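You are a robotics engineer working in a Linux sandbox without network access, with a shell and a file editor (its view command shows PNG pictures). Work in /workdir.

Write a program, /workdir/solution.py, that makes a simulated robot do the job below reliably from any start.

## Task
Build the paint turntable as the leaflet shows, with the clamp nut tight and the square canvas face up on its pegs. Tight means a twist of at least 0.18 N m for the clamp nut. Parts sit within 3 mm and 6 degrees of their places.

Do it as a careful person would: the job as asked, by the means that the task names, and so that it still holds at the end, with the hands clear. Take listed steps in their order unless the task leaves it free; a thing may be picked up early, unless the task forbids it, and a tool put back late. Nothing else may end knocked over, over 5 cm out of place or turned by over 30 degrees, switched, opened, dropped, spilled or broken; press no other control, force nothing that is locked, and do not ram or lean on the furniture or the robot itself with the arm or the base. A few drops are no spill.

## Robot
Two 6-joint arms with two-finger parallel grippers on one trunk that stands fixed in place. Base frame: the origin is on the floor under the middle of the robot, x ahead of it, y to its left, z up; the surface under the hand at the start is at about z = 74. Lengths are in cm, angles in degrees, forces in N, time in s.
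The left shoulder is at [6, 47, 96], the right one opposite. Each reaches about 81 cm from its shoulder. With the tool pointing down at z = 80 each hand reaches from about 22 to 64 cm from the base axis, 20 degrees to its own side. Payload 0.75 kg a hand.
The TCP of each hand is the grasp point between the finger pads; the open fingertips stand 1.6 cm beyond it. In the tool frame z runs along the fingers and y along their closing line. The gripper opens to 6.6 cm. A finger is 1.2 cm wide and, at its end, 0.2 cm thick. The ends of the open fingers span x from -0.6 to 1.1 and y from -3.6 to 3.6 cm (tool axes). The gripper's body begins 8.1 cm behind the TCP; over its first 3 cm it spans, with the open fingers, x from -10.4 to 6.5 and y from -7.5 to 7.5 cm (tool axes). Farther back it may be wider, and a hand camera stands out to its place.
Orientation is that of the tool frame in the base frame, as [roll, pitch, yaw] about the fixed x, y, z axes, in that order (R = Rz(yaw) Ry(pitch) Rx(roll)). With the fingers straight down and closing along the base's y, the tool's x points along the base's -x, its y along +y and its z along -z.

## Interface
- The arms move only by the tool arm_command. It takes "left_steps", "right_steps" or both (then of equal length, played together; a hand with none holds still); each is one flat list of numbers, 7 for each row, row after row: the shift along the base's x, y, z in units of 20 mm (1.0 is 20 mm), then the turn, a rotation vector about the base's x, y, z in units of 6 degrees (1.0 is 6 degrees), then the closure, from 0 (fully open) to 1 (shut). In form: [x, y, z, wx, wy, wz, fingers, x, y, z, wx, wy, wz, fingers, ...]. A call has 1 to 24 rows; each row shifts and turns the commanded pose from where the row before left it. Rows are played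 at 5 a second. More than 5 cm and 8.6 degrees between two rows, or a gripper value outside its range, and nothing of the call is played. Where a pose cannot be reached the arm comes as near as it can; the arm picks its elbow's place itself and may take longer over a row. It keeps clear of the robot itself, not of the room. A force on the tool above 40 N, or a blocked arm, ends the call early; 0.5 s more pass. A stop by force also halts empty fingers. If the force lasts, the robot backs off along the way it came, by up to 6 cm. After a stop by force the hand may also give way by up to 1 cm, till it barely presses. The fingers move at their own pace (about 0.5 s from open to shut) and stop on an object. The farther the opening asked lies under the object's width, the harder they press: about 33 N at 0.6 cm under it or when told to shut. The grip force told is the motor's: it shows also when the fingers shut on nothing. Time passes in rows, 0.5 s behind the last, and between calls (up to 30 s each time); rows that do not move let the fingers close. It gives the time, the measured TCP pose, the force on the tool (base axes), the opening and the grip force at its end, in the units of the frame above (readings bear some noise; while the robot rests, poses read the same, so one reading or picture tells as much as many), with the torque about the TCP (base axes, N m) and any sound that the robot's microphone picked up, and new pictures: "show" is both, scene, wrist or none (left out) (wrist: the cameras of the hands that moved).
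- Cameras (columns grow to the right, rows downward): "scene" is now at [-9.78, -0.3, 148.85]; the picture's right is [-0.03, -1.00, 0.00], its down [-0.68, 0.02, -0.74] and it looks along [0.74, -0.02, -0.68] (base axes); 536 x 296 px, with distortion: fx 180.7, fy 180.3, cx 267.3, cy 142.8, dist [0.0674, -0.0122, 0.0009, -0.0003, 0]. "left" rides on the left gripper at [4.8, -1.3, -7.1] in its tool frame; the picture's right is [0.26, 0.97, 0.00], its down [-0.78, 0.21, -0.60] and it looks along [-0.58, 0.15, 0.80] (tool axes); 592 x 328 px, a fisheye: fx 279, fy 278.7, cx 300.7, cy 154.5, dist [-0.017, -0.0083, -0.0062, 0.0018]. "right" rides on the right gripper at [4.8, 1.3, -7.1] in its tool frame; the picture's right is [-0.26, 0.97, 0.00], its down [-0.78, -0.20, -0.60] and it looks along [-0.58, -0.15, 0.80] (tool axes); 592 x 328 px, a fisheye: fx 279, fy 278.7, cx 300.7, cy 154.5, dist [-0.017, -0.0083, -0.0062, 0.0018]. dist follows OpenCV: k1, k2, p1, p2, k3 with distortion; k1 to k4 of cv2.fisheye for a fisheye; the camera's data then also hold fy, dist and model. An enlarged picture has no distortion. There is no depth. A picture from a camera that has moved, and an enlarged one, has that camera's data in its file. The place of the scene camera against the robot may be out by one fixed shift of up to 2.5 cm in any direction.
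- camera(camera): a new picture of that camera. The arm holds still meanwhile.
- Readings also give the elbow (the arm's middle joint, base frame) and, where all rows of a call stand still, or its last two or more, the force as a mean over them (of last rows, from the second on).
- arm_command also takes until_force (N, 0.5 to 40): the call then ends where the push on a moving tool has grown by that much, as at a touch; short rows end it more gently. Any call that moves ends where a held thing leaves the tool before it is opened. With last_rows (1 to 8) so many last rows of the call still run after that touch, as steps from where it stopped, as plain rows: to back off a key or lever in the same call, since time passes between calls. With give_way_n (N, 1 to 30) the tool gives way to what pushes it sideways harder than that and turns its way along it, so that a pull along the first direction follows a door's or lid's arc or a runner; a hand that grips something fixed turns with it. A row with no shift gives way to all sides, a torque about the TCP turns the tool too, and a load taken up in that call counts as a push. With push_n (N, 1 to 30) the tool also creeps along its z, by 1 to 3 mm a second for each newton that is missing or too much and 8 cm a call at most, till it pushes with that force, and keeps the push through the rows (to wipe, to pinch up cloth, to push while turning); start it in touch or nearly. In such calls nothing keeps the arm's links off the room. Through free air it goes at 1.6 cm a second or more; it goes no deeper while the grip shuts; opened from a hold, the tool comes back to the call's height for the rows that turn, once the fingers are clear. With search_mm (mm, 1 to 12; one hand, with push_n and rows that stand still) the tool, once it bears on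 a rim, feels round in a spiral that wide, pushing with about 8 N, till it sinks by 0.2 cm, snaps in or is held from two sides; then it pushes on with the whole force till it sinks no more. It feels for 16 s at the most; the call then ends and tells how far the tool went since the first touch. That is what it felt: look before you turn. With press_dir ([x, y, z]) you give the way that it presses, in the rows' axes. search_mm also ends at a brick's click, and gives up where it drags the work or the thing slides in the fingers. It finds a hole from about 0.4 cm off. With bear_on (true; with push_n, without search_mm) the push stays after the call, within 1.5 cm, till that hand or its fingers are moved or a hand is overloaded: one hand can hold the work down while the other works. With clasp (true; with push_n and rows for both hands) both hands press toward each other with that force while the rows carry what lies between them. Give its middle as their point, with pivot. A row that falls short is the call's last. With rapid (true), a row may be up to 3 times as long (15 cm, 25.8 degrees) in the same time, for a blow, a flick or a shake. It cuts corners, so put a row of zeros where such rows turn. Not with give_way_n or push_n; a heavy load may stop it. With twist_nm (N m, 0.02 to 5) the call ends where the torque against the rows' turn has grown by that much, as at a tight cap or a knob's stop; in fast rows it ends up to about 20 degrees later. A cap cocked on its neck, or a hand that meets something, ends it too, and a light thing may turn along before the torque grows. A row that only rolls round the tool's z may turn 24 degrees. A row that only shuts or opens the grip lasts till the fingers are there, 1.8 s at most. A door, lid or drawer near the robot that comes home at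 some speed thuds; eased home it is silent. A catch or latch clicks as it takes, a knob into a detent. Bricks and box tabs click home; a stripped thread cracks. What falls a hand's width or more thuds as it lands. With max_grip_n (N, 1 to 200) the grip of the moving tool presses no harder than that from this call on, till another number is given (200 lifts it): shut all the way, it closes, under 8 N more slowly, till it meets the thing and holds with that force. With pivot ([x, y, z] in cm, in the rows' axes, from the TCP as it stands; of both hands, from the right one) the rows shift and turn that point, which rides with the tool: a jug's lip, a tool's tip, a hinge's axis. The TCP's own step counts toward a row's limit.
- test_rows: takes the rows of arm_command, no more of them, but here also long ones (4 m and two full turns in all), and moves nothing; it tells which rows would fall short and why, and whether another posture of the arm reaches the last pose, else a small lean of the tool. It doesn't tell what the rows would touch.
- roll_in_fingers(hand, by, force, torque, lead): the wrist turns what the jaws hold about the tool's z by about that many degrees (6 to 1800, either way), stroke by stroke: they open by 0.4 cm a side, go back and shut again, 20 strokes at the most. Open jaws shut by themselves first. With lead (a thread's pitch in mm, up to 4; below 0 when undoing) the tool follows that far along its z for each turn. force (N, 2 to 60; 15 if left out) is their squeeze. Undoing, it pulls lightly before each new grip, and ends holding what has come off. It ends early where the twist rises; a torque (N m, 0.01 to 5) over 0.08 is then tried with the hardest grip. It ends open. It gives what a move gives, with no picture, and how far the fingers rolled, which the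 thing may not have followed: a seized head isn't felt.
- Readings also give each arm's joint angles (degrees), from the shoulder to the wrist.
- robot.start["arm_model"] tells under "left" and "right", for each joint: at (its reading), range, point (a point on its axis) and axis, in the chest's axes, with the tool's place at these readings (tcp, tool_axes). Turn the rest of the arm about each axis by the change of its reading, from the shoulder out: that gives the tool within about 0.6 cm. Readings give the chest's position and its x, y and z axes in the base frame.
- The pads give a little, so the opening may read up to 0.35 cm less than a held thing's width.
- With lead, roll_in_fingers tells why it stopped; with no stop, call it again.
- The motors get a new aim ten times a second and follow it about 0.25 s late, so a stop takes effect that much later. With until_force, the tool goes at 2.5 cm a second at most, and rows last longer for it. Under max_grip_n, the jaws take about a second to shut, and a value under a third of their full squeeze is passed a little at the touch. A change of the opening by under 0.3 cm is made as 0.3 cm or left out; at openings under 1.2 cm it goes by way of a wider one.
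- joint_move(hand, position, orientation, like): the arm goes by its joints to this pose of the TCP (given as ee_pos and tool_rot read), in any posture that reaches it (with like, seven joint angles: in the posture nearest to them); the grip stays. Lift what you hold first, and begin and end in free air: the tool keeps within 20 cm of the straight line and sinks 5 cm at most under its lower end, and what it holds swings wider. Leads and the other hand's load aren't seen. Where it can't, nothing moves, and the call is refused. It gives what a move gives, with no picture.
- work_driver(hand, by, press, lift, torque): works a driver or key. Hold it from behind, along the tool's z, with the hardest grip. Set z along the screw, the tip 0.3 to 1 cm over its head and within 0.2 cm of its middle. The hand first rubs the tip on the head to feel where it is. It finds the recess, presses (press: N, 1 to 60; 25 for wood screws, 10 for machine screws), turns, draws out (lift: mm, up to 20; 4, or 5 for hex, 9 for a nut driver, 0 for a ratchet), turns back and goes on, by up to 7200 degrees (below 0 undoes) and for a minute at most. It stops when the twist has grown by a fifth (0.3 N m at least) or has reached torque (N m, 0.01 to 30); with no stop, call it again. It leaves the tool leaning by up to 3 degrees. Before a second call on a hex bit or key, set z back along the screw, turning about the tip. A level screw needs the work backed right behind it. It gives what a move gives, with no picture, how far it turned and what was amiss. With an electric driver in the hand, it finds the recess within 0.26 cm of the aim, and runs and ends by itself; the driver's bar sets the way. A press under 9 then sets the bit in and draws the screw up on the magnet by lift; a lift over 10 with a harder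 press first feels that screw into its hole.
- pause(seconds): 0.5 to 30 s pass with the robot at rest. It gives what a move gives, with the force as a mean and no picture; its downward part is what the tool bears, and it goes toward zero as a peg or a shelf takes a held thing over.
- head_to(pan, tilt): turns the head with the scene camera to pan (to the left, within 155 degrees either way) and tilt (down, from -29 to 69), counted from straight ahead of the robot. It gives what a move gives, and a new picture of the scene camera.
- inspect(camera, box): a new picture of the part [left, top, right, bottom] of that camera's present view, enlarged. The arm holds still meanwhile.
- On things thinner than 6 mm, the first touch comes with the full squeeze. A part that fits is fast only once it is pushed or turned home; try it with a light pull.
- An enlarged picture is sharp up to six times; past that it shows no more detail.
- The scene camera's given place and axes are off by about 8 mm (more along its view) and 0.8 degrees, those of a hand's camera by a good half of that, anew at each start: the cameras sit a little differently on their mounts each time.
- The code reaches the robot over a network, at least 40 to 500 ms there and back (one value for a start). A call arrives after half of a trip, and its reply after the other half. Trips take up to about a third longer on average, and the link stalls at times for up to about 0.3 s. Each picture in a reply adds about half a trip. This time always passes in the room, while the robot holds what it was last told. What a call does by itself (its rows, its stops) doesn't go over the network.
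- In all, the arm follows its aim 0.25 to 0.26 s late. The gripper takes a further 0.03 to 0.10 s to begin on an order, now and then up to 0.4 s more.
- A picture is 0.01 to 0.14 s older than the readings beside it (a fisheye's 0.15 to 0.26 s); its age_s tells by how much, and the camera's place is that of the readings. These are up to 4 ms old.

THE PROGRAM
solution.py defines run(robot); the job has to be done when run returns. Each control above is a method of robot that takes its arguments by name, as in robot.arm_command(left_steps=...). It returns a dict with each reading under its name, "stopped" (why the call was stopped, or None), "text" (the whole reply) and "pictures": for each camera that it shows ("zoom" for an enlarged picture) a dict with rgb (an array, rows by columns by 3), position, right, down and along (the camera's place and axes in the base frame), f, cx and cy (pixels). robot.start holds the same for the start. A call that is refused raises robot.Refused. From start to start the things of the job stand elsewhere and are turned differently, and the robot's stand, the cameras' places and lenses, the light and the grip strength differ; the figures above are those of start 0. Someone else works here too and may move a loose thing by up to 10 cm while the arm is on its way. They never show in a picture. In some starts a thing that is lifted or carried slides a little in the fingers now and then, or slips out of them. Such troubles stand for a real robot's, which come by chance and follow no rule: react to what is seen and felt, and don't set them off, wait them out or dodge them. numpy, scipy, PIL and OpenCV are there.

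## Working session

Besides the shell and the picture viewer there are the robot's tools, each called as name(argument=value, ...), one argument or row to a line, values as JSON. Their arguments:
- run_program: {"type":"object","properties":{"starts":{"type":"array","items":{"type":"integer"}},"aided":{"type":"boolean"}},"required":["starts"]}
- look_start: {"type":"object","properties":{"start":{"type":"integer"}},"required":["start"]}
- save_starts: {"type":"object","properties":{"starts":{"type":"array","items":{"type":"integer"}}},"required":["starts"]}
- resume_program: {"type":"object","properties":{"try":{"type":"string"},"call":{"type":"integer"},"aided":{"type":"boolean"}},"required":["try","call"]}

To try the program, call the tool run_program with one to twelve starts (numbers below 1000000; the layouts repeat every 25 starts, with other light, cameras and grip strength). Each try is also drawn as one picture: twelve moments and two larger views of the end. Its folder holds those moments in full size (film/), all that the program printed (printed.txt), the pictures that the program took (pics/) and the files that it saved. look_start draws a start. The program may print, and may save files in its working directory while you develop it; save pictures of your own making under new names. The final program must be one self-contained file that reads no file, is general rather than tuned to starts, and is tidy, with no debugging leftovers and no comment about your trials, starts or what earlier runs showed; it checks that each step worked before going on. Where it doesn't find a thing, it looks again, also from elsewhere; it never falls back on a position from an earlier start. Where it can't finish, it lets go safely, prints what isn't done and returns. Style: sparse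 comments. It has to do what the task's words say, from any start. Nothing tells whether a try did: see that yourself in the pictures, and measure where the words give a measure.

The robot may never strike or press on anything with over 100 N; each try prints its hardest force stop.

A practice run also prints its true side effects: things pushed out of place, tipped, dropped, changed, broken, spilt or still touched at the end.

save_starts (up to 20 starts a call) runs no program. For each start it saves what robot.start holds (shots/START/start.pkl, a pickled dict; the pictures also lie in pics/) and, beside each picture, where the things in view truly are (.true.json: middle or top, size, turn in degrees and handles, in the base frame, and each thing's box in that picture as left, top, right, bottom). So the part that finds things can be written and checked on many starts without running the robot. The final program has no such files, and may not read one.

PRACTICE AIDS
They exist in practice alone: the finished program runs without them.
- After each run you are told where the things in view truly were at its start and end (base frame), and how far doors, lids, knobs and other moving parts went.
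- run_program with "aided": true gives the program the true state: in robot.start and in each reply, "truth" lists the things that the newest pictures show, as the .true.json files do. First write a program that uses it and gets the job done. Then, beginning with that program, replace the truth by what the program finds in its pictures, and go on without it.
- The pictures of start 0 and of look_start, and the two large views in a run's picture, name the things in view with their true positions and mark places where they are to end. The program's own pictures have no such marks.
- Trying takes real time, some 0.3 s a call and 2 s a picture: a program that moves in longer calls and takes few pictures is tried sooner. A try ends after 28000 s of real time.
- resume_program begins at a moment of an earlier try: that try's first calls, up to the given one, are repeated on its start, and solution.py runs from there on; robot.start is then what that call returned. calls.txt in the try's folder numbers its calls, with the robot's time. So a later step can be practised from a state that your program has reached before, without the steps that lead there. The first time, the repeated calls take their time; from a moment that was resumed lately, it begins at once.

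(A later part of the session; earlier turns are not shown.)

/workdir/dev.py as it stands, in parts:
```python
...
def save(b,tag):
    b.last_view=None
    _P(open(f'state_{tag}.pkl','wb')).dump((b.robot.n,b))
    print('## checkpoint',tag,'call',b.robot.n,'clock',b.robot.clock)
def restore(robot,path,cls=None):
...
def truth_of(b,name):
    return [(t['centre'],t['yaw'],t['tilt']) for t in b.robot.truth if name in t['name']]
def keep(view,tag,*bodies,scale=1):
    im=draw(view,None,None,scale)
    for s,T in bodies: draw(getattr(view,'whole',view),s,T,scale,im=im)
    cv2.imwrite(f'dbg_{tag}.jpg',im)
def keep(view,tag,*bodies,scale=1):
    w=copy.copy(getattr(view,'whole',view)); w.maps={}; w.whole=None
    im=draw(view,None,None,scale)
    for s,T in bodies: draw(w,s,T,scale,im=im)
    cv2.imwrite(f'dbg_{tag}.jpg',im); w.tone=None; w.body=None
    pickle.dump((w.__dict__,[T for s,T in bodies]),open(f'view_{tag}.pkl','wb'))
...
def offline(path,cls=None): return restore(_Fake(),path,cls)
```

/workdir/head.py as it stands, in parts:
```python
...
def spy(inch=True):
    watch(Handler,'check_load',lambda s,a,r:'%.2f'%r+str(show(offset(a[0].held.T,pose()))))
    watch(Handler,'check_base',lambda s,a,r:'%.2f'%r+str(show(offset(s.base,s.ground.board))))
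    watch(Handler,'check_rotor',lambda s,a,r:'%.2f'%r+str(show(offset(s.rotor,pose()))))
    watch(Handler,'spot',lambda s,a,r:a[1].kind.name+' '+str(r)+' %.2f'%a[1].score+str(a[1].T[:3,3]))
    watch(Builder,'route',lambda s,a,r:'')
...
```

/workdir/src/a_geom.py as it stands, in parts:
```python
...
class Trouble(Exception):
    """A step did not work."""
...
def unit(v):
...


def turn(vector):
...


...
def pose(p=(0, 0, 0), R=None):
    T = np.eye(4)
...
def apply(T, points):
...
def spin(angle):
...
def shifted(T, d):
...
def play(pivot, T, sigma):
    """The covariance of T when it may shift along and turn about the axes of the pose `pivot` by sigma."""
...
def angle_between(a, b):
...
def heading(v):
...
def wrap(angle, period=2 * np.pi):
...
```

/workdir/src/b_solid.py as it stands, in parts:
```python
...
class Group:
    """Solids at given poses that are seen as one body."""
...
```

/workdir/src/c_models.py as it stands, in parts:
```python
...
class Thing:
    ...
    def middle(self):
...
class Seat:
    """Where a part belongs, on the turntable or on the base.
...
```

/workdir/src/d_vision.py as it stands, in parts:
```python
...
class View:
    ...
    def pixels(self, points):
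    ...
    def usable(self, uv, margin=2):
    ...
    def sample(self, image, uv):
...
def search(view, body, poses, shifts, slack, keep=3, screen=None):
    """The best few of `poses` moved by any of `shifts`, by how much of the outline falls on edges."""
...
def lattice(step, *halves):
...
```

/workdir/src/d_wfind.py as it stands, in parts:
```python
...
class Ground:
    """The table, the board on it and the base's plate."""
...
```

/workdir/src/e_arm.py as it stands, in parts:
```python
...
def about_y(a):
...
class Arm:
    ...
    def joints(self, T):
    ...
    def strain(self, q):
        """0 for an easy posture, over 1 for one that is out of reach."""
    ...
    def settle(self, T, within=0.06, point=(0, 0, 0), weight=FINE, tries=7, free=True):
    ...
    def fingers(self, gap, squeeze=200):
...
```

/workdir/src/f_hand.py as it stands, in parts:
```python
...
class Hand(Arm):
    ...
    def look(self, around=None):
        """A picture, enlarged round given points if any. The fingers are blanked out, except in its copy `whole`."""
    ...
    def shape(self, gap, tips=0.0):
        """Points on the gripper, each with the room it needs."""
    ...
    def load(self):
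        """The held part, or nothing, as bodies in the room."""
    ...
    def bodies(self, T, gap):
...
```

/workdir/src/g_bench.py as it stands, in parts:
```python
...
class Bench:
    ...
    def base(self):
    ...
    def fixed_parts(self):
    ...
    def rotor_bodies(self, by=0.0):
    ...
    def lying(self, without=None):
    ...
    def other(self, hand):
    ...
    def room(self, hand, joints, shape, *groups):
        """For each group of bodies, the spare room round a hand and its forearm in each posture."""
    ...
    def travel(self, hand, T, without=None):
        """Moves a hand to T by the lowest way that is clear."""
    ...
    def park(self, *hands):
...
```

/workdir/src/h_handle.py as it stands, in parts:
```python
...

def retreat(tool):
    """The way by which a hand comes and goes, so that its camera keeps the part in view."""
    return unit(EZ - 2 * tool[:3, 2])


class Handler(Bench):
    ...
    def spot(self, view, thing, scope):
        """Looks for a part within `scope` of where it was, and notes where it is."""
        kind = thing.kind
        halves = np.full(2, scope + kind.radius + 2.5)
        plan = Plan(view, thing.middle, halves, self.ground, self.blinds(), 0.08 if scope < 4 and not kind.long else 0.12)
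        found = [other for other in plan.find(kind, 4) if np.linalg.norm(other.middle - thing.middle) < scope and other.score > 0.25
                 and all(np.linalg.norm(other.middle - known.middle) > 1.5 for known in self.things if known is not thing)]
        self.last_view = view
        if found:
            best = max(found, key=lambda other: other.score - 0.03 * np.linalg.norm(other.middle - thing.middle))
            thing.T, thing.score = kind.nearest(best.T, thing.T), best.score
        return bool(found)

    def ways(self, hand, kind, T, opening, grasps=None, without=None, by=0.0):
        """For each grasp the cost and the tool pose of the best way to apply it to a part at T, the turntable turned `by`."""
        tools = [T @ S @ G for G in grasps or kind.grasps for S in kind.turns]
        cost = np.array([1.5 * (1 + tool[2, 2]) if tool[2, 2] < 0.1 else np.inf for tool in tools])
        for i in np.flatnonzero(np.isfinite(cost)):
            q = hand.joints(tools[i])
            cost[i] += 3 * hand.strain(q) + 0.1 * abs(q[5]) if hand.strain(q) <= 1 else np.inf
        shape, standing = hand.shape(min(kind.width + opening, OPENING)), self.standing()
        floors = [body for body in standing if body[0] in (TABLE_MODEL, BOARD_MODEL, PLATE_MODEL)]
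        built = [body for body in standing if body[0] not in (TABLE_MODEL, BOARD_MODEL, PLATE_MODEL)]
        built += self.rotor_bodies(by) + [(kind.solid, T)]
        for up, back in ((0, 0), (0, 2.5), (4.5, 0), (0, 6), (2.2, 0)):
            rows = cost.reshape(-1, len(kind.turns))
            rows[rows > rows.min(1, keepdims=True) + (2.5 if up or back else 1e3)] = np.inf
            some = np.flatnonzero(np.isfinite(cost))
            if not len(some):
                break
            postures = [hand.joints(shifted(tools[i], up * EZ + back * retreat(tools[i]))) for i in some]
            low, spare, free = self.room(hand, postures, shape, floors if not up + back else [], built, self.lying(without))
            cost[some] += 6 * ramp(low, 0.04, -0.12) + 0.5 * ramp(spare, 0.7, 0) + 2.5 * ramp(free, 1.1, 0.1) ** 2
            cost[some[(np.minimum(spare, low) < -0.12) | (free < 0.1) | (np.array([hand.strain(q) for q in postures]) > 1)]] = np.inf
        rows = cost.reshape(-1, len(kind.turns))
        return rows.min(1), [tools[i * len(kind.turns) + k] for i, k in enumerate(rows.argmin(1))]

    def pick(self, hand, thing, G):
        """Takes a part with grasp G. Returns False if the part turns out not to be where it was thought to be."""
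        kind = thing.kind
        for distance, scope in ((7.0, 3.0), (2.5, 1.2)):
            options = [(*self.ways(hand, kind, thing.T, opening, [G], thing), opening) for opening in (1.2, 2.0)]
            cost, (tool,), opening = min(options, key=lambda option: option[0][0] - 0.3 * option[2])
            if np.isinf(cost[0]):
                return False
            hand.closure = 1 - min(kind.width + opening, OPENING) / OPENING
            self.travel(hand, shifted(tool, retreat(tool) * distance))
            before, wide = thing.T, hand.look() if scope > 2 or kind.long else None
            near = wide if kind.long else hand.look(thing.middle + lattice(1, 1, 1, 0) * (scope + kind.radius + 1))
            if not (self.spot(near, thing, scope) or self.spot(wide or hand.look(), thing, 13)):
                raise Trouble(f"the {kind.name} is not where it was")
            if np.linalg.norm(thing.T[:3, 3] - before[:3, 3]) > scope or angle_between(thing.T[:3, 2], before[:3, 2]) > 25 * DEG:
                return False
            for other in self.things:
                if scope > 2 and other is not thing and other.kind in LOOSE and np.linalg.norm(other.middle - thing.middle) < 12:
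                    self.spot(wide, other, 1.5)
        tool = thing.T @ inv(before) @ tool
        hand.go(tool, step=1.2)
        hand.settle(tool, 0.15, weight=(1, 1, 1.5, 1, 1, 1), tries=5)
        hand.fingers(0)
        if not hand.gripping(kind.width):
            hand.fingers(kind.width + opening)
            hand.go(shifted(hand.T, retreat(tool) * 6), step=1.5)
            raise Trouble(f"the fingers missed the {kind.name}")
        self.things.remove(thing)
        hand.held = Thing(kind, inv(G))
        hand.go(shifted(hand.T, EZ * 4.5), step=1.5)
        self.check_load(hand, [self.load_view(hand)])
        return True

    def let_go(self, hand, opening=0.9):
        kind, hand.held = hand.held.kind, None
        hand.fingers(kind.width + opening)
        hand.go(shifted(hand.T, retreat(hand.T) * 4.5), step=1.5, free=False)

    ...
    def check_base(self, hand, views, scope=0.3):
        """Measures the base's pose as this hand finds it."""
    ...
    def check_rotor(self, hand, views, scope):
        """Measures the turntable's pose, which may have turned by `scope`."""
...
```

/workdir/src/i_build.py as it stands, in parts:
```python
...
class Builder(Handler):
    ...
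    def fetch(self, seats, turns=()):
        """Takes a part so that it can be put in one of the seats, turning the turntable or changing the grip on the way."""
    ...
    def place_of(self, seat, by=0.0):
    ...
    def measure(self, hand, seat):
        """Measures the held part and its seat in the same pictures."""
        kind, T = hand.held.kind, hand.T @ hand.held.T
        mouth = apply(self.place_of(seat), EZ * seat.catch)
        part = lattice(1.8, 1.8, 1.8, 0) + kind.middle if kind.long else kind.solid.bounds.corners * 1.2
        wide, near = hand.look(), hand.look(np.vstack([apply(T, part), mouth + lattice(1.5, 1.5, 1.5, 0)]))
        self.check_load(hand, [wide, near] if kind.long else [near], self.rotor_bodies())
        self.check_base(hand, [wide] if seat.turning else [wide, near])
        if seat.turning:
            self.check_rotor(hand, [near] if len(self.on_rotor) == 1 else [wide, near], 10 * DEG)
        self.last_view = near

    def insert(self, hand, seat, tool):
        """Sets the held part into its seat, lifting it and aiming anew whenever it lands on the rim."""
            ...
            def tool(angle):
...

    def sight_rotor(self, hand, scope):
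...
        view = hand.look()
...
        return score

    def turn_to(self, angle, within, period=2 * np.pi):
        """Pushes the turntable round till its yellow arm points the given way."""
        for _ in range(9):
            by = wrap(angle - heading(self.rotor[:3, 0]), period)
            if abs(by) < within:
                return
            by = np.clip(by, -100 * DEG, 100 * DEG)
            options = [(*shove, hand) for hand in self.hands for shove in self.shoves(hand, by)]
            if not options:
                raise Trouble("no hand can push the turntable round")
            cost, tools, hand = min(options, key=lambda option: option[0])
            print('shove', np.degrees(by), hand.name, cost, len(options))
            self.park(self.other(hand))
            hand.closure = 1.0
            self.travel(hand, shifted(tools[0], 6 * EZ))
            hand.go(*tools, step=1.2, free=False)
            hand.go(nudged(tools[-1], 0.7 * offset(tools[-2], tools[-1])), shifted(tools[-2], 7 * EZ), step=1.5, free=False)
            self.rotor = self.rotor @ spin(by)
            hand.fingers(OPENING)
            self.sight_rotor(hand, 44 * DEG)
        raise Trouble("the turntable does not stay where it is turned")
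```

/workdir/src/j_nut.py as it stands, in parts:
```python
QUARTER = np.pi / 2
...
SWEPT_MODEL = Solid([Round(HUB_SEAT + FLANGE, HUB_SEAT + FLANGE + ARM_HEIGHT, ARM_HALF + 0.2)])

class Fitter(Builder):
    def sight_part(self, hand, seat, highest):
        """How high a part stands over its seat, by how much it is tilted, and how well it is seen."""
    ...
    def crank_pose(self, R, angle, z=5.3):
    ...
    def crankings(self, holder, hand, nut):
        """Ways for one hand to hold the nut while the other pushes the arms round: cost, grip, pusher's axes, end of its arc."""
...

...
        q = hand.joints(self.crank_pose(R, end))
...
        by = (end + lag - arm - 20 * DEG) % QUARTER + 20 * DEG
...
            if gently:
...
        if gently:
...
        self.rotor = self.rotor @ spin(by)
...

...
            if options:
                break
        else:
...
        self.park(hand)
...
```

```bash
cd /workdir && grep -rl -i "SOUND" runs/*/printed.txt | head
python - <<'EOF'
p='/workdir/src/j_nut.py'; s=open(p).read()
old=s[s.index('    def crank(self'):]
new='''    def crank(self, hand, R, end, gently):
        """One stroke of a quarter turn. A gentle one ends when the nut is tight. Returns the twist on the holding hand."""
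        holder, bare, arm = self.other(hand), hand.shape(0.0) * [1, 1, 1, 0], heading((self.base @ self.rotor)[:3, 0])
        q = hand.joints(self.crank_pose(R, end))
        lag = next((a for a in np.arange(40, 4, -2) * DEG if self.room(hand, [q], bare, self.rotor_bodies(end + a - arm))[0][0] < 0), 0.2)
        by = (end + lag - arm - 20 * DEG) % QUARTER + 20 * DEG
        angle, twist = end + lag - by - 38 * DEG, 0.0
        way = [self.crank_pose(R, angle, 8.2)] * 2
        if np.linalg.norm(hand.T[:3, 3] - way[0][:3, 3]) > 16:
            self.travel(hand, way[0])
        way.append(self.crank_pose(R, angle))
        while angle < end and twist < TIGHT:
            angle = min(angle + (16 if not gently else 9 if twist > 0.1 else 24) * DEG, end)
            way.append(self.crank_pose(R, angle))
            if gently:
                hand.go(*way, step=2.0, free=False)
                way, twist = [], hand.reply[holder.name + "_wrist_torque"][2]
                if twist > 0.2:
                    twist = np.mean([self.robot.pause(seconds=0.5)[holder.name + "_wrist_torque"][2] for _ in range(3)])
        if gently:
            short = wrap(end - heading(apply(hand.T, FINGERTIP) - self.base[:3, 3]))
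            angle, by = end - short - 6 * DEG, by - short
        back = [self.crank_pose(R, angle - a * DEG, z) for a, z in ((0, 5.3), (8, 5.3), (12, 8.2), (50, 8.4))]
        hand.go(*way, *back, step=2.6, free=False)
        self.rotor = self.rotor @ spin(by)
        return twist

    def tighten(self):
        """Holds the nut still and cranks the arms round under it."""
        for holder in self.right, self.left:
            hand = self.other(holder)
            options = list(self.crankings(holder, hand, self.place_of(NUT_SEAT)))
            if options:
                break
        else:
            raise Trouble("the hands cannot share the room at the nut")
        _, grip, R, end = min(options, key=first)
        reach = pose(grip[:3, 3] - self.place_of(NUT_SEAT)[:3, 3], grip[:3, :3])
        self.park(hand)
        holder.closure, hand.closure = 1 - 4.5 / OPENING, 1.0
        self.travel(holder, shifted(grip, EZ + 5 * retreat(grip)))
        self.sight_rotor(holder, QUARTER)
        heights, twist = [], 0.0
        while twist < TIGHT:
            heights.append(self.sight_part(holder, NUT_SEAT, 1.2)[0])
            if len(heights) > 4 and heights[-5] - heights[-1] < 0.1:
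                break
            grip = shifted(reach, self.place_of(NUT_SEAT)[:3, 3] + EZ * (heights[-1] - 0.08))
            holder.settle(grip, 0.1, free=False)
            holder.fingers(0)
            fast = int(np.clip((heights[-1] - 0.17) / (PITCH / 4), 0, 7))
            for _ in range(fast or 3):
                twist = self.crank(hand, R, end, not fast)
                print('crank', heights[-1], fast, twist, self.robot.n)
                if twist > TIGHT:
                    break
            holder.fingers(4.5)
        holder.go(shifted(holder.T, 4.5 * retreat(grip)), step=1.5)
        self.park(hand)
        self.sight_rotor(holder, QUARTER)
        height = self.sight_part(holder, NUT_SEAT, 1.2)[0]
        if twist < TIGHT or height > 0.2:
            raise Trouble("the clamp nut does not get tight")
'''
s=s.replace(old,new).replace("QUARTER = np.pi / 2\n","QUARTER = np.pi / 2\nPITCH, TIGHT = 0.125, 0.29\n")
s=s.replace('''        screen = Group(self.fixed_parts_at() + self.rotor_bodies() + [(HAND_MODEL, self.other(hand).T)])
        self.check_base''','''        self.check_base''')
s=s.replace('''    def fixed_parts_at(self):
        return [(solid, self.base @ T) for solid, T in self.fixed_parts()]

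''','')
open(p,'w').write(s)

p='/workdir/src/i_build.py'; s=open(p).read()
old=s[s.index('    def sight_rotor('):s.index('    def turn_to(')]
new='''    def sight_rotor(self, hand, scope):
        """Measures the turntable, and tells its two arms apart by their colours."""
        view = hand.look()
        self.check_base(hand, [view])
        score = self.check_rotor(hand, [view], min(scope, 46 * DEG) if len(self.on_rotor) > 2 else scope)
        if len(self.on_rotor) > 2:
            along = np.array([(x, 0, FLANGE + ARM_HEIGHT) for x in np.arange(-8.4, 8.5, 0.4) if abs(x) > 2])
            blueness = []
            for angle in (0, np.pi / 2):
                uv = view.pixels(apply(self.base @ self.rotor @ spin(angle), along))
                colour = np.log(view.sample(view.rgb, uv[None])[0][view.usable(uv)] + 6.0)
                blueness.append(np.median(colour[:, 2] - colour[:, 0]) if len(colour) > 4 else 0)
            if blueness[0] > blueness[1] + 0.3:
                self.rotor = self.rotor @ spin(np.pi / 2)
                for thing in self.on_rotor:
                    thing.T = spin(-np.pi / 2 * (thing.kind is PEG)) @ thing.T
        return score

'''
s=s.replace(old,new); open(p,'w').write(s)
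EOF
cat > solution.py <<'EOF'
import sys; sys.path.insert(0,'/workdir')
from head import *
def run(robot):
    b=restore(robot,'/workdir/runs/047_start0/state_nuton.pkl',Fitter)
    b.tighten()
    print(truth_of(b,'nut'),truth_of(b,'hub'),truth_of(b,'arm'),np.degrees(heading((b.base@b.rotor)[:3,0])))
    b.on_rotor.append(Thing(NUT,NUT_SEAT.T))
    save(b,'tight')
    spy()
    leg=b.fetch(PEG_SEATS); h=leg.hand; b.leg=leg._replace(thing=None,hand=None)._asdict()
    keep(b.last_view,'pegheld',(PEG_MODEL,h.T@h.held.T))
    save(b,'pegheld')
    print('left',b.insert(h,leg.seat,leg.tool))
    save(b,'peglow')
    b.let_go(h); print(b.sight_part(h,leg.seat,1.2),truth_of(b,'peg')); keep(b.last_view,'pegin',(PEG_MODEL,b.last_T))
    b.on_rotor.append(Thing(PEG,leg.seat.T))
    save(b,'peg1')
EOF
```

```text
(no output)
```

resume_program(
  try="047_start0",
  call=344,
  aided=true,
)

```text
start 0: the program ran to its end; ended at 855 s after 125 calls; force stops 0; side effects: none; picture: runs/051_start0/film.png
truly, at the start (base frame, cm): thrust bearing middle [30.4, 17.9, 75.4], turned 171.0 degrees; turntable hub middle [40.3, 24.5, 77.5], turned -90.0 degrees; turntable arm middle [51.3, 28.6, 75.5], turned -80.0 degrees; turntable arm middle [56.8, 26.0, 75.5], turned -90.0 degrees; thick washer middle [43.8, 15.3, 75.1], turned 20.0 degrees; canvas peg middle [40.2, 19.5, 77.0], turned -88.0 degrees; canvas peg middle [61.5, 31.9, 77.0], turned -167.0 degrees; canvas peg middle [48.7, 14.2, 77.0], turned -155.0 degrees; canvas peg middle [29.1, 27.6, 77.0], turned 117.0 degrees; square canvas middle [45.8, -41.6, 82.5], turned -90.0 degrees; splash wall middle [45.8, -21.9, 80.4], turned 0.0 degrees; splash wall middle [45.8, -26.4, 80.4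], turned 0.0 degrees; splash wall middle [45.8, -30.9, 80.4], turned 0.0 degrees; splash wall middle [45.8, -35.4, 80.4], turned 0.0 degrees; clamp nut middle [63.6, 27.0, 75.2], turned 63.0 degrees; turntable base middle [45.8, -4.0, 77.2], turned -90.0 degrees
truly, at the end (base frame, cm): thrust bearing middle [45.8, -4.0, 77.2], turned 135.0 degrees; turntable hub middle [45.8, -4.1, 80.3], turned 127.0 degrees; turntable arm middle [45.8, -4.1, 80.8], turned -139.0 degrees; turntable arm middle [45.8, -4.1, 80.8], turned -49.0 degrees; thick washer middle [45.8, -4.1, 81.6], turned -51.0 degrees; canvas peg middle [40.2, 19.5, 77.0], turned -88.0 degrees; canvas peg middle [41.6, 0.8, 82.4], turned -174.0 degrees; canvas peg middle [29.1, 27.6, 77.0], turned 117.0 degrees; square canvas middle [45.8, -41.6, 82.5], turned -90.0 degrees; splash wall middle [45.8, -21.8, 80.4], turned 0.0 degrees; splash wall middle [45.8, -26.3, 80.4], turned 0.0 degrees; splash wall middle [45.8, -30.8, 80.4], turned 0.0 degrees; splash wall middle [45.8, -35.3, 80.4], turned 0.0 degrees; clamp nut middle [45.8, -4.1, 82.5], turned 16.0 degrees; turntable base middle [45.8, -4.1, 77.2], turned -90.0 degrees; turntable board middle [45.8, -4.0, 75.4], turned -90.0 degrees
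.0 383
crank 0.3470084297103142 5 0.0 384
crank 0.18527692636446602 0 0.03 395
crank 0.18527692636446602 0 0.03 401
crank 0.18527692636446602 0 0.04 407
crank 0.09253606564271877 0 0.02 417
crank 0.09253606564271877 0 0.07 423
crank 0.09253606564271877 0 0.29333333333333333 435
[([45.8, -4.1, 82.5], 16.0, 0)] [([45.8, -4.1, 80.3], 127.0, 0)] [([45.8, -4.1, 80.8], -139.0, 0), ([45.8, -4.1, 80.8], -49.0, 0)] -138.3876536335407
## checkpoint tight call 441 clock 807.1
   route  2.3s
leg left 9.883063872452976 [-0.06  0.    3.34] True 0.0 [41.72  1.09 80.52]
   spot peg True 0.72[48.79 14.47 74.82] 0.4s
   spot peg False 0.69[40.6  20.24 74.86] 0.0s
   spot peg True 0.72[48.87 14.48 74.88] 0.3s
   check_load 0.73[   0.42    0.05    3.19   -0.12 -170.06   -0.14] 0.2s
## checkpoint pegheld call 451 clock 831.1
   check_load 0.72[   0.43    0.02    3.18    0.02 -169.99   -0.08] 0.2s
   check_base 0.71[ 0.09 -0.2   0.06  0.13 -0.04  0.17] 0.4s
   check_rotor 0.73[  -0.04   -0.02    2.88    0.01   -0.1  -139.35] 0.5s
   inch [ 0.11  0.13 -0.21  1.   -0.19  0.22]84.99 2.7s
   inch [ 0.03  0.03 -0.18  0.74 -0.04  0.18]85.02 1.6s
   check_load 0.71[   0.42    0.03    3.2    -0.01 -170.03   -0.07] 0.2s
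   check_base 0.72[ 0.1  -0.21  0.05  0.11 -0.1   0.16] 0.4s
   check_rotor 0.67[  -0.04   -0.03    2.87   -0.14   -0.19 -139.34] 0.5s
 * 458 hover peg [ 0.03  0.03  1.33  0.84 -0.1   0.  ] 0.71 gap 2.15 [([41.6, 0.8, 83.9], -174.0, 1)]
   inch [ 0.03  0.01  0.1   0.83 -0.03  0.2 ]84.9 3.0s
   inch [-0.06  0.08 -0.06  0.87  0.05  0.18]84.62 3.6s
   inch [-0.02  0.06 -0.1   0.55 -0.2   0.19]84.29 4.8s
   inch [ 0.01  0.05 -0.04  0.36 -0.36  0.16]84.03 4.6s
   inch [ 0.02 -0.01  0.06 -0.01 -0.62  0.12]83.68 4.6s
   check_load 0.71[   0.45    0.02    3.2     0.04 -169.97    0.05] 0.2s
   check_base 0.73[ 0.07 -0.2   0.05  0.14 -0.11  0.18] 0.3s
   check_rotor 0.72[   0.01   -0.02    2.91    0.78   -2.29 -139.09] 0.5s
 * 465 low peg [0.03 0.   0.15 1.33 0.63 0.02] 0.71 gap 2.15 [([41.5, 0.8, 82.5], -174.0, 1)]
left 0.15171661510078138
## checkpoint peglow call 465 clock 848.9
   check_base 0.68[ 0.09 -0.14  0.04  0.2  -0.03  0.07] 0.4s
   check_rotor 0.65[   0.01   -0.05    2.86    0.32   -0.39 -139.02] 0.6s
(np.float64(-0.08595061073657462), np.float64(0.009239617542163589), np.float64(0.6744926257488323)) [([40.2, 19.5, 77.0], -88.0, 0), ([61.5, 31.9, 77.0], -167.0, 0), ([41.6, 0.8, 82.4], -174.0, 0), ([29.1, 27.6, 77.0], 117.0, 0)]
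## checkpoint peg1 call 469 clock 854.3
```

```bash
cd /workdir
python - <<'EOF'
import json,glob,collections
for n in range(20):
    th={}
    for f in glob.glob(f'shots/{n}/pics/*.true.json'):
        for t in json.load(open(f))['things']:
            th[(t['name'],tuple(t['centre']))]=t
    b=[t for t in th.values() if 'base' in t['name']]; c=[t for t in th.values() if 'square' in t['name']]
    print(n,b[0]['centre'][:2],[(t['centre'],t['yaw'],t['tilt']) for t in c],len([t for t in th.values() if 'wall' in t['name']]), len(th))
print(c[0])
EOF
```

```text
0 [45.8, -4.0] [([45.8, -41.6, 82.5], -90.0, 90)] 4 16
1 [45.8, -9.0] [([45.8, -46.5, 82.5], -90.0, 90)] 4 16
2 [55.8, -4.0] [([55.8, -41.6, 82.5], -90.0, 90)] 4 16
3 [40.8, -4.0] [([40.8, -41.6, 82.5], -90.0, 90)] 4 16
4 [50.8, -4.0] [([50.8, -41.6, 82.5], -90.0, 90)] 4 16
5 [55.8, -9.0] [([55.8, -46.5, 82.5], -90.0, 90)] 4 16
6 [45.8, -4.0] [([45.8, -41.6, 82.5], -90.0, 90)] 4 16
7 [45.8, -4.0] [([45.8, -41.6, 82.5], -90.0, 90)] 4 16Traceback (most recent call last):
  File "<stdin>", line 8, in <module>
IndexError: list index out of range
```

```bash
cd /workdir && python - <<'EOF'
import json,glob,collections
for n in range(8,20):
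    th={}
    for f in glob.glob(f'shots/{n}/pics/*.true.json'):
        for t in json.load(open(f))['things']:
            th[(t['name'],tuple(t['centre']))]=t
    b=[t['centre'][:2] for t in th.values() if 'base' in t['name']]; c=[t for t in th.values() if 'square' in t['name']]
    print(n,b,[(t['centre'],t['yaw'],t['tilt']) for t in c],len([t for t in th.values() if 'wall' in t['name']]), len(th))
EOF
python - <<'EOF'
p='/workdir/src/h_handle.py'; s=open(p).read()
s=s.replace('''def retreat(tool):
    """The way by which a hand comes and goes, so that its camera keeps the part in view."""
    return unit(EZ - 2 * tool[:3, 2])
''','''def retreat(tool, kind=None):
    """The way by which a hand comes and goes, so that its camera keeps the part in view."""
    return -tool[:3, 2] if kind is CANVAS else unit(EZ - 2 * tool[:3, 2])
''')
s=s.replace('''        kind = thing.kind
        halves = np.full(2, scope''','''        kind = thing.kind
        self.last_view = view
        if kind not in LOOSE:
            return self.spot_racked(view, thing, scope)
        halves = np.full(2, scope''')
s=s.replace('''        self.last_view = view
        if found:''','''        if found:''')
s=s.replace('''    def ways(self''','''    def spot_racked(self, view, thing, scope):
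        screen = Group([(other.kind.solid, other.T) for other in self.things if other is not thing and other.kind not in LOOSE])
        shifts = lattice(0.2, min(scope, 0.5), scope, 0.3) @ self.ground.board[:3, [1, 0, 2]].T
        shifts = lattice(0.2, scope, 0.5, 0.3) @ self.ground.board[:3, :3].T
        starts = [thing.T] + search(view, thing.kind.solid, [thing.T], shifts, 2, 3, screen)
        foot = pose([*thing.middle[:2], BOARD], self.ground.board[:3, :3])
        sigma = play(foot, thing.T, [1, 0.25, 0.2, 0.04, 0.01, 0.015])
        fit = max((Fit([view], thing.kind.solid, T, sigma, (6, 3), thing.T, screen) for T in starts), key=lambda f: f.score)
        if fit.score > 0.35:
            thing.T, thing.score = fit.T, fit.score
        return fit.score > 0.35

    def ways(self''').replace("        shifts = lattice(0.2, min(scope, 0.5), scope, 0.3) @ self.ground.board[:3, [1, 0, 2]].T\n","")
s=s.replace('''        built += self.rotor_bodies(by) + [(kind.solid, T)]
''','''        built += self.rotor_bodies(by)
''')
s=s.replace('''back * retreat(tools[i]))) for i in some]
            low, spare, free = self.room(hand, postures, shape, floors if not up + back else [], built, self.lying(without))''','''back * retreat(tools[i], kind))) for i in some]
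            low, spare, free = self.room(hand, postures, shape, floors * (not up), built + [(kind.solid, T)] * (not up), self.lying(without))''')
s=s.replace("self.travel(hand, shifted(tool, retreat(tool) * distance))","self.travel(hand, shifted(tool, retreat(tool, kind) * distance))")
s=s.replace("hand.go(shifted(hand.T, retreat(tool) * 6), step=1.5)","hand.go(shifted(hand.T, retreat(tool, kind) * 6), step=1.5)")
s=s.replace("hand.go(shifted(hand.T, retreat(hand.T) * 4.5), step=1.5, free=False)","hand.go(shifted(hand.T, retreat(hand.T, kind) * 4.5), step=1.5, free=False)")
open(p,'w').write(s)
EOF
cat > src/k_panels.py <<'EOF'
CANVAS_LEVEL = FLANGE + ARM_HEIGHT - PIN + SHOULDER


def canvas_seat(side, tilt):
    """The canvas on its pegs, hinged up about the two that lie across from the given side."""
    hinge = spin((side + 0.5) * QUARTER) @ pose([-5.4, 0, CANVAS_LEVEL])
    return Seat(CANVAS, hinge @ pose(R=about_y(-tilt)) @ pose([5.4, 0, 0]), 1.1, 1.1, 0.25)


class Finisher(Fitter):
    pass
EOF
cat > tmp/t1.py <<'EOF'
import sys; sys.path.insert(0,'/workdir')
from dev import *
b=offline('runs/051_start0/state_peg1.pkl',Finisher)
b.things=[t for t in b.things if t.kind is not PEG]
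b.on_rotor=[t for t in b.on_rotor if t.kind is not PEG]+[Thing(PEG,s.T) for s in PEG_SEATS]
b.rotor=pose(EZ*HUB_SEAT)@spin(-45*DEG)
can=[t for t in b.things if t.kind is CANVAS][0]
def desc(T): return (round(np.degrees(angle_between(T[:3,2],-EZ))),round(np.degrees(heading(T[:3,2]))),round(np.degrees(heading(T[:3,0]))))
for bx,by in ((45.8,-4),(55.8,-4),(40.8,-4),(45.8,-14),(55.8,-9),(40.8,-14)):
    mv=pose([bx-b.base[0,3],by-b.base[1,3],0]); b.ground=Ground(mv@b.ground.board); b.leaflet=mv@b.leaflet
    for t in b.things: t.T=mv@t.T
    h=b.right; t0=time.time()
    c0,t0s=b.ways(h,CANVAS,can.T,1.2,None,can)
    print(bx,by,'pick',np.isfinite(c0).sum(),len(c0))
    for side in range(4):
      for tilt in (0,5,9):
        seat=canvas_seat(side,tilt*DEG)
        c,ts=b.ways(h,CANVAS,b.place_of(seat),3,None,can)
        i=(c0+1.5*c).argmin()
        if np.isfinite(c[i]+c0[i]): print('   ',side,tilt,'%.2f %.2f'%(c0[i],c[i]),desc(t0s[i]),desc(ts[i]),CANVAS.grasps[i][:3,3],np.degrees(h.joints(ts[i])).round(),np.isfinite(c+c0).sum())
    print(time.time()-t0)
EOF
python tmp/t1.py
```

```text
8 [] [([50.8, -41.6, 82.5], -90.0, 90)] 4 16
9 [[50.8, -4.0]] [([50.8, -41.6, 82.5], -90.0, 90)] 4 16
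10 [[45.8, -14.0]] [([45.8, -51.6, 82.5], -90.0, 90)] 4 16
11 [[45.8, -4.0]] [([45.8, -41.6, 82.5], -90.0, 90)] 4 16
12 [[50.8, -4.0]] [([50.8, -41.6, 82.5], -90.0, 90)] 4 16
13 [[50.8, -4.0]] [([50.8, -41.6, 82.5], -90.0, 90)] 4 16
14 [[50.8, -4.0]] [([50.8, -41.6, 82.5], -90.0, 90)] 4 16
15 [[45.8, -9.0]] [([45.8, -46.6, 82.5], -90.0, 90)] 4 16
16 [[45.8, -4.0]] [([45.8, -41.6, 82.5], -90.0, 90)] 4 16
17 [[45.8, -9.0]] [([45.8, -46.5, 82.5], -90.0, 90)] 4 16
18 [[45.8, -4.0]] [([45.8, -41.6, 82.5], -90.0, 90)] 4 16
19 [[50.8, -4.0]] [([50.8, -41.6, 82.5], -90.0, 90)] 4 16
45.8 -4 pick 24 54
    2 5 0.12 2.87 (10, -180, -180) (85, 10, 100) [ 2.28 -7.37  0.83] [  72.   44.  107. -117.   73. -114.] 16
    2 9 0.09 1.48 (0, 0, -180) (81, 0, 90) [ 2.11 -7.4   0.83] [  73.   44.   99. -102.   73. -125.] 18
    3 9 2.25 5.74 (50, 0, 0) (84, 40, -49) [-2.55  7.24  0.83] [  59.   38.  123. -163.   67.   78.] 1
1.244905948638916
55.8 -4 pick 18 54
    1 9 0.12 4.73 (10, 0, -180) (88, -10, 80) [-0.05 -7.4   0.83] [  65.   61.   71. -103.   78. -127.] 1
    2 5 0.11 2.06 (10, -180, -180) (85, 10, 100) [ 0.28 -7.37  0.83] [  60.   50.   91. -124.   63. -120.] 9
    2 9 0.11 1.48 (10, -180, -180) (81, 10, 100) [ 0.28 -7.37  0.83] [  60.   47.   92. -120.   58. -123.] 9
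    3 9 0.11 3.04 (10, -180, -180) (88, 10, 100) [ 0.28 -7.37  0.83] [  61.   53.   90. -126.   67. -128.] 2
1.378896951675415
40.8 -4 pick 24 54
0.7541205883026123
45.8 -14 pick 21 54
    2 5 0.11 2.83 (10, -180, -180) (85, 10, 100) [ 2.28 -7.37  0.83] [  65.   38.  128. -127.   78.  -99.] 19
    2 9 0.09 1.46 (0, 0, -180) (81, 0, 90) [ 2.11 -7.4   0.83] [  68.   35.  122. -111.   74. -110.] 19
0.9237401485443115
55.8 -9 pick 14 54
    0 0 0.20 4.18 (20, 0, -180) (90, -20, 70) [ 1.77 -7.38  0.83] [  62.   59.   78.  -99.   85. -131.] 2
    1 0 0.20 4.18 (20, 0, -180) (90, -20, 70) [ 1.77 -7.38  0.83] [  62.   59.   78.  -99.   85. -131.] 2
    1 5 0.20 3.62 (20, 0, -180) (88, -20, 70) [ 1.77 -7.38  0.83] [  62.   58.   79.  -98.   84. -127.] 3
    1 9 0.20 3.33 (20, 0, -180) (87, -19, 70) [ 1.77 -7.38  0.83] [  62.   56.   80.  -97.   82. -123.] 6
    2 0 0.20 4.18 (20, 0, -180) (90, -20, 70) [ 1.77 -7.38  0.83] [  62.   59.   78.  -99.   85. -131.] 2
    2 5 0.08 1.58 (0, 0, -180) (85, 0, 90) [ 2.11 -7.4   0.83] [  59.   47.  100. -118.   70. -118.] 12
    2 9 0.08 1.48 (0, 0, -180) (81, 0, 90) [ 2.11 -7.4   0.83] [  58.   44.  100. -115.   65. -122.] 13
    3 0 0.20 4.18 (20, 0, -180) (90, -20, 70) [ 1.77 -7.38  0.83] [  62.   59.   78.  -99.   85. -131.] 2
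    3 5 0.20 4.28 (20, 0, -180) (92, -20, 70) [ 1.77 -7.38  0.83] [  62.   59.   78. -101.   86. -135.] 2
    3 9 0.10 2.14 (10, -180, -180) (88, 10, 100) [ 0.28 -7.37  0.83] [  57.   48.  102. -132.   69. -120.] 4
0.9748673439025879
40.8 -14 pick 23 54
0.8624534606933594
```

```bash
cd /workdir && cat > tmp/t2.py <<'EOF'
import sys; sys.path.insert(0,'/workdir')
from dev import *
b=offline('runs/051_start0/state_peg1.pkl',Finisher)
b.things=[t for t in b.things if t.kind is not PEG]
b.on_rotor=[t for t in b.on_rotor if t.kind is not PEG]+[Thing(PEG,s.T) for s in PEG_SEATS]
b.rotor=pose(EZ*HUB_SEAT)@spin(-45*DEG)
can=[t for t in b.things if t.kind is CANVAS][0]
names={id(v):k for k,v in globals().items() if isinstance(v,Solid)}
for bx,by in ((45.8,-4),(40.8,-4)):
    mv=pose([bx-b.base[0,3],by-b.base[1,3],0]); b.ground=Ground(mv@b.ground.board); b.leaflet=mv@b.leaflet
    for t in b.things: t.T=mv@t.T
    h=b.right
    for tilt in (0,5,9):
      for G in [CANVAS.grasps[i] for i in (26,27)]:
        T=b.place_of(canvas_seat(2,tilt*DEG))
        tool=max((T@S@G for S in CANVAS.turns),key=lambda t:t[0,2])
        for back in (0,6):
            q=h.joints(shifted(tool,-back*tool[:3,2]))
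            r=[(round(b.room(h,[q],h.shape(4.66),[body])[0][0],2),names.get(id(body[0]))) for body in b.bodies(can)]
            print(bx,tilt,back,G[:3,3],np.degrees(q).round(),'%.2f'%h.strain(q),sorted(r,key=first)[:4])
EOF
python tmp/t2.py | sed 's/np.float64//g'
```

```text
45.8 0 0 [0.11 7.4  0.83] [  75.   54.   91. -106.   82.   58.] 0.41 [((-2.94), 'PLATFORM_MODEL'), ((0.76), 'PLATE_MODEL'), ((1.46), 'BOARD_MODEL'), ((2.35), 'HUB_MODEL')]
45.8 0 6 [0.11 7.4  0.83] [  83.   53.   95. -100.   87.   59.] 0.32 [((-2.94), 'PLATFORM_MODEL'), ((2.36), 'TABLE_MODEL'), ((3.59), 'PLATE_MODEL'), ((4.0), 'BOARD_MODEL')]
45.8 0 0 [ 0.11 -7.4   0.83] [  75.   54.   92. -106.   82. -122.] 0.39 [((-2.94), 'PLATFORM_MODEL'), ((0.76), 'PLATE_MODEL'), ((1.46), 'BOARD_MODEL'), ((2.35), 'HUB_MODEL')]
45.8 0 6 [ 0.11 -7.4   0.83] [  82.   53.   95. -100.   87. -121.] 0.30 [((-2.94), 'PLATFORM_MODEL'), ((2.36), 'TABLE_MODEL'), ((3.59), 'PLATE_MODEL'), ((4.0), 'BOARD_MODEL')]
45.8 5 0 [0.11 7.4  0.83] [  75.   50.   93. -103.   77.   54.] 0.12 [((-0.02), 'PLATFORM_MODEL'), ((2.44), 'HUB_MODEL'), ((2.54), 'PLATE_MODEL'), ((2.65), 'PEG_MODEL')]
45.8 5 6 [0.11 7.4  0.83] [ 82.  48.  97. -97.  82.  56.] 0.00 [((0.18), 'PLATFORM_MODEL'), ((4.0), 'TABLE_MODEL'), ((4.0), 'BOARD_MODEL'), ((4.0), 'SIDE_WALL_MODEL')]
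45.8 5 0 [ 0.11 -7.4   0.83] [  75.   50.   93. -103.   77. -125.] 0.11 [((-0.02), 'PLATFORM_MODEL'), ((2.44), 'HUB_MODEL'), ((2.54), 'PLATE_MODEL'), ((2.65), 'PEG_MODEL')]
45.8 5 6 [ 0.11 -7.4   0.83] [  82.   47.   97.  -97.   82. -124.] 0.00 [((0.18), 'PLATFORM_MODEL'), ((4.0), 'TABLE_MODEL'), ((4.0), 'BOARD_MODEL'), ((4.0), 'SIDE_WALL_MODEL')]
45.8 9 0 [0.11 7.4  0.83] [  74.   47.   93. -100.   73.   51.] 0.00 [((2.27), 'PLATFORM_MODEL'), ((2.57), 'HUB_MODEL'), ((2.65), 'PEG_MODEL'), ((2.8), 'PEG_MODEL')]
45.8 9 6 [0.11 7.4  0.83] [ 82.  44.  98. -94.  78.  52.] 0.00 [((2.12), 'PLATFORM_MODEL'), ((4.0), 'TABLE_MODEL'), ((4.0), 'BOARD_MODEL'), ((4.0), 'SIDE_WALL_MODEL')]
45.8 9 0 [ 0.11 -7.4   0.83] [  74.   46.   94. -100.   73. -128.] 0.00 [((2.27), 'PLATFORM_MODEL'), ((2.58), 'HUB_MODEL'), ((2.65), 'PEG_MODEL'), ((2.8), 'PEG_MODEL')]
45.8 9 6 [ 0.11 -7.4   0.83] [  82.   43.   98.  -94.   78. -128.] 0.00 [((2.12), 'PLATFORM_MODEL'), ((4.0), 'TABLE_MODEL'), ((4.0), 'BOARD_MODEL'), ((4.0), 'SIDE_WALL_MODEL')]
40.8 0 0 [0.11 7.4  0.83] [  81.   53.   94. -101.   86.   59.] 0.32 [((-2.94), 'PLATFORM_MODEL'), ((0.76), 'PLATE_MODEL'), ((1.46), 'BOARD_MODEL'), ((2.35), 'HUB_MODEL')]
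40.8 0 6 [0.11 7.4  0.83] [ 89.  52.  96. -95.  90.  60.] 0.28 [((-2.94), 'PLATFORM_MODEL'), ((2.36), 'TABLE_MODEL'), ((3.59), 'PLATE_MODEL'), ((4.0), 'BOARD_MODEL')]
40.8 0 0 [ 0.11 -7.4   0.83] [  81.   53.   95. -101.   86. -121.] 0.31 [((-2.94), 'PLATFORM_MODEL'), ((0.76), 'PLATE_MODEL'), ((1.46), 'BOARD_MODEL'), ((2.35), 'HUB_MODEL')]
40.8 0 6 [ 0.11 -7.4   0.83] [  89.   52.   97.  -95.   90. -120.] 0.26 [((-2.94), 'PLATFORM_MODEL'), ((2.36), 'TABLE_MODEL'), ((3.59), 'PLATE_MODEL'), ((4.0), 'BOARD_MODEL')]
40.8 5 0 [0.11 7.4  0.83] [ 81.  48.  96. -98.  81.  56.] 0.03 [((-0.35), 'PLATFORM_MODEL'), ((2.44), 'HUB_MODEL'), ((2.54), 'PLATE_MODEL'), ((2.65), 'PEG_MODEL')]
40.8 5 6 [0.11 7.4  0.83] [ 89.  47.  98. -92.  86.  56.] 0.00 [((-2.58), 'PLATFORM_MODEL'), ((4.0), 'TABLE_MODEL'), ((4.0), 'BOARD_MODEL'), ((4.0), 'SIDE_WALL_MODEL')]
40.8 5 0 [ 0.11 -7.4   0.83] [  81.   48.   97.  -98.   81. -124.] 0.01 [((-0.35), 'PLATFORM_MODEL'), ((2.44), 'HUB_MODEL'), ((2.54), 'PLATE_MODEL'), ((2.65), 'PEG_MODEL')]
40.8 5 6 [ 0.11 -7.4   0.83] [  89.   47.   99.  -92.   86. -123.] 0.00 [((-2.58), 'PLATFORM_MODEL'), ((4.0), 'TABLE_MODEL'), ((4.0), 'BOARD_MODEL'), ((4.0), 'SIDE_WALL_MODEL')]
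40.8 9 0 [0.11 7.4  0.83] [ 80.  45.  97. -96.  78.  53.] 0.00 [((1.71), 'PLATFORM_MODEL'), ((2.57), 'HUB_MODEL'), ((2.65), 'PEG_MODEL'), ((2.8), 'PEG_MODEL')]
40.8 9 6 [0.11 7.4  0.83] [ 88.  43.  99. -89.  82.  53.] 0.00 [((-2.28), 'PLATFORM_MODEL'), ((4.0), 'TABLE_MODEL'), ((4.0), 'BOARD_MODEL'), ((4.0), 'SIDE_WALL_MODEL')]
40.8 9 0 [ 0.11 -7.4   0.83] [  80.   45.   98.  -96.   77. -127.] 0.00 [((1.71), 'PLATFORM_MODEL'), ((2.58), 'HUB_MODEL'), ((2.65), 'PEG_MODEL'), ((2.8), 'PEG_MODEL')]
40.8 9 6 [ 0.11 -7.4   0.83] [  88.   43.  100.  -90.   82. -127.] 0.00 [((-2.28), 'PLATFORM_MODEL'), ((4.0), 'TABLE_MODEL'), ((4.0), 'BOARD_MODEL'), ((4.0), 'SIDE_WALL_MODEL')]
```

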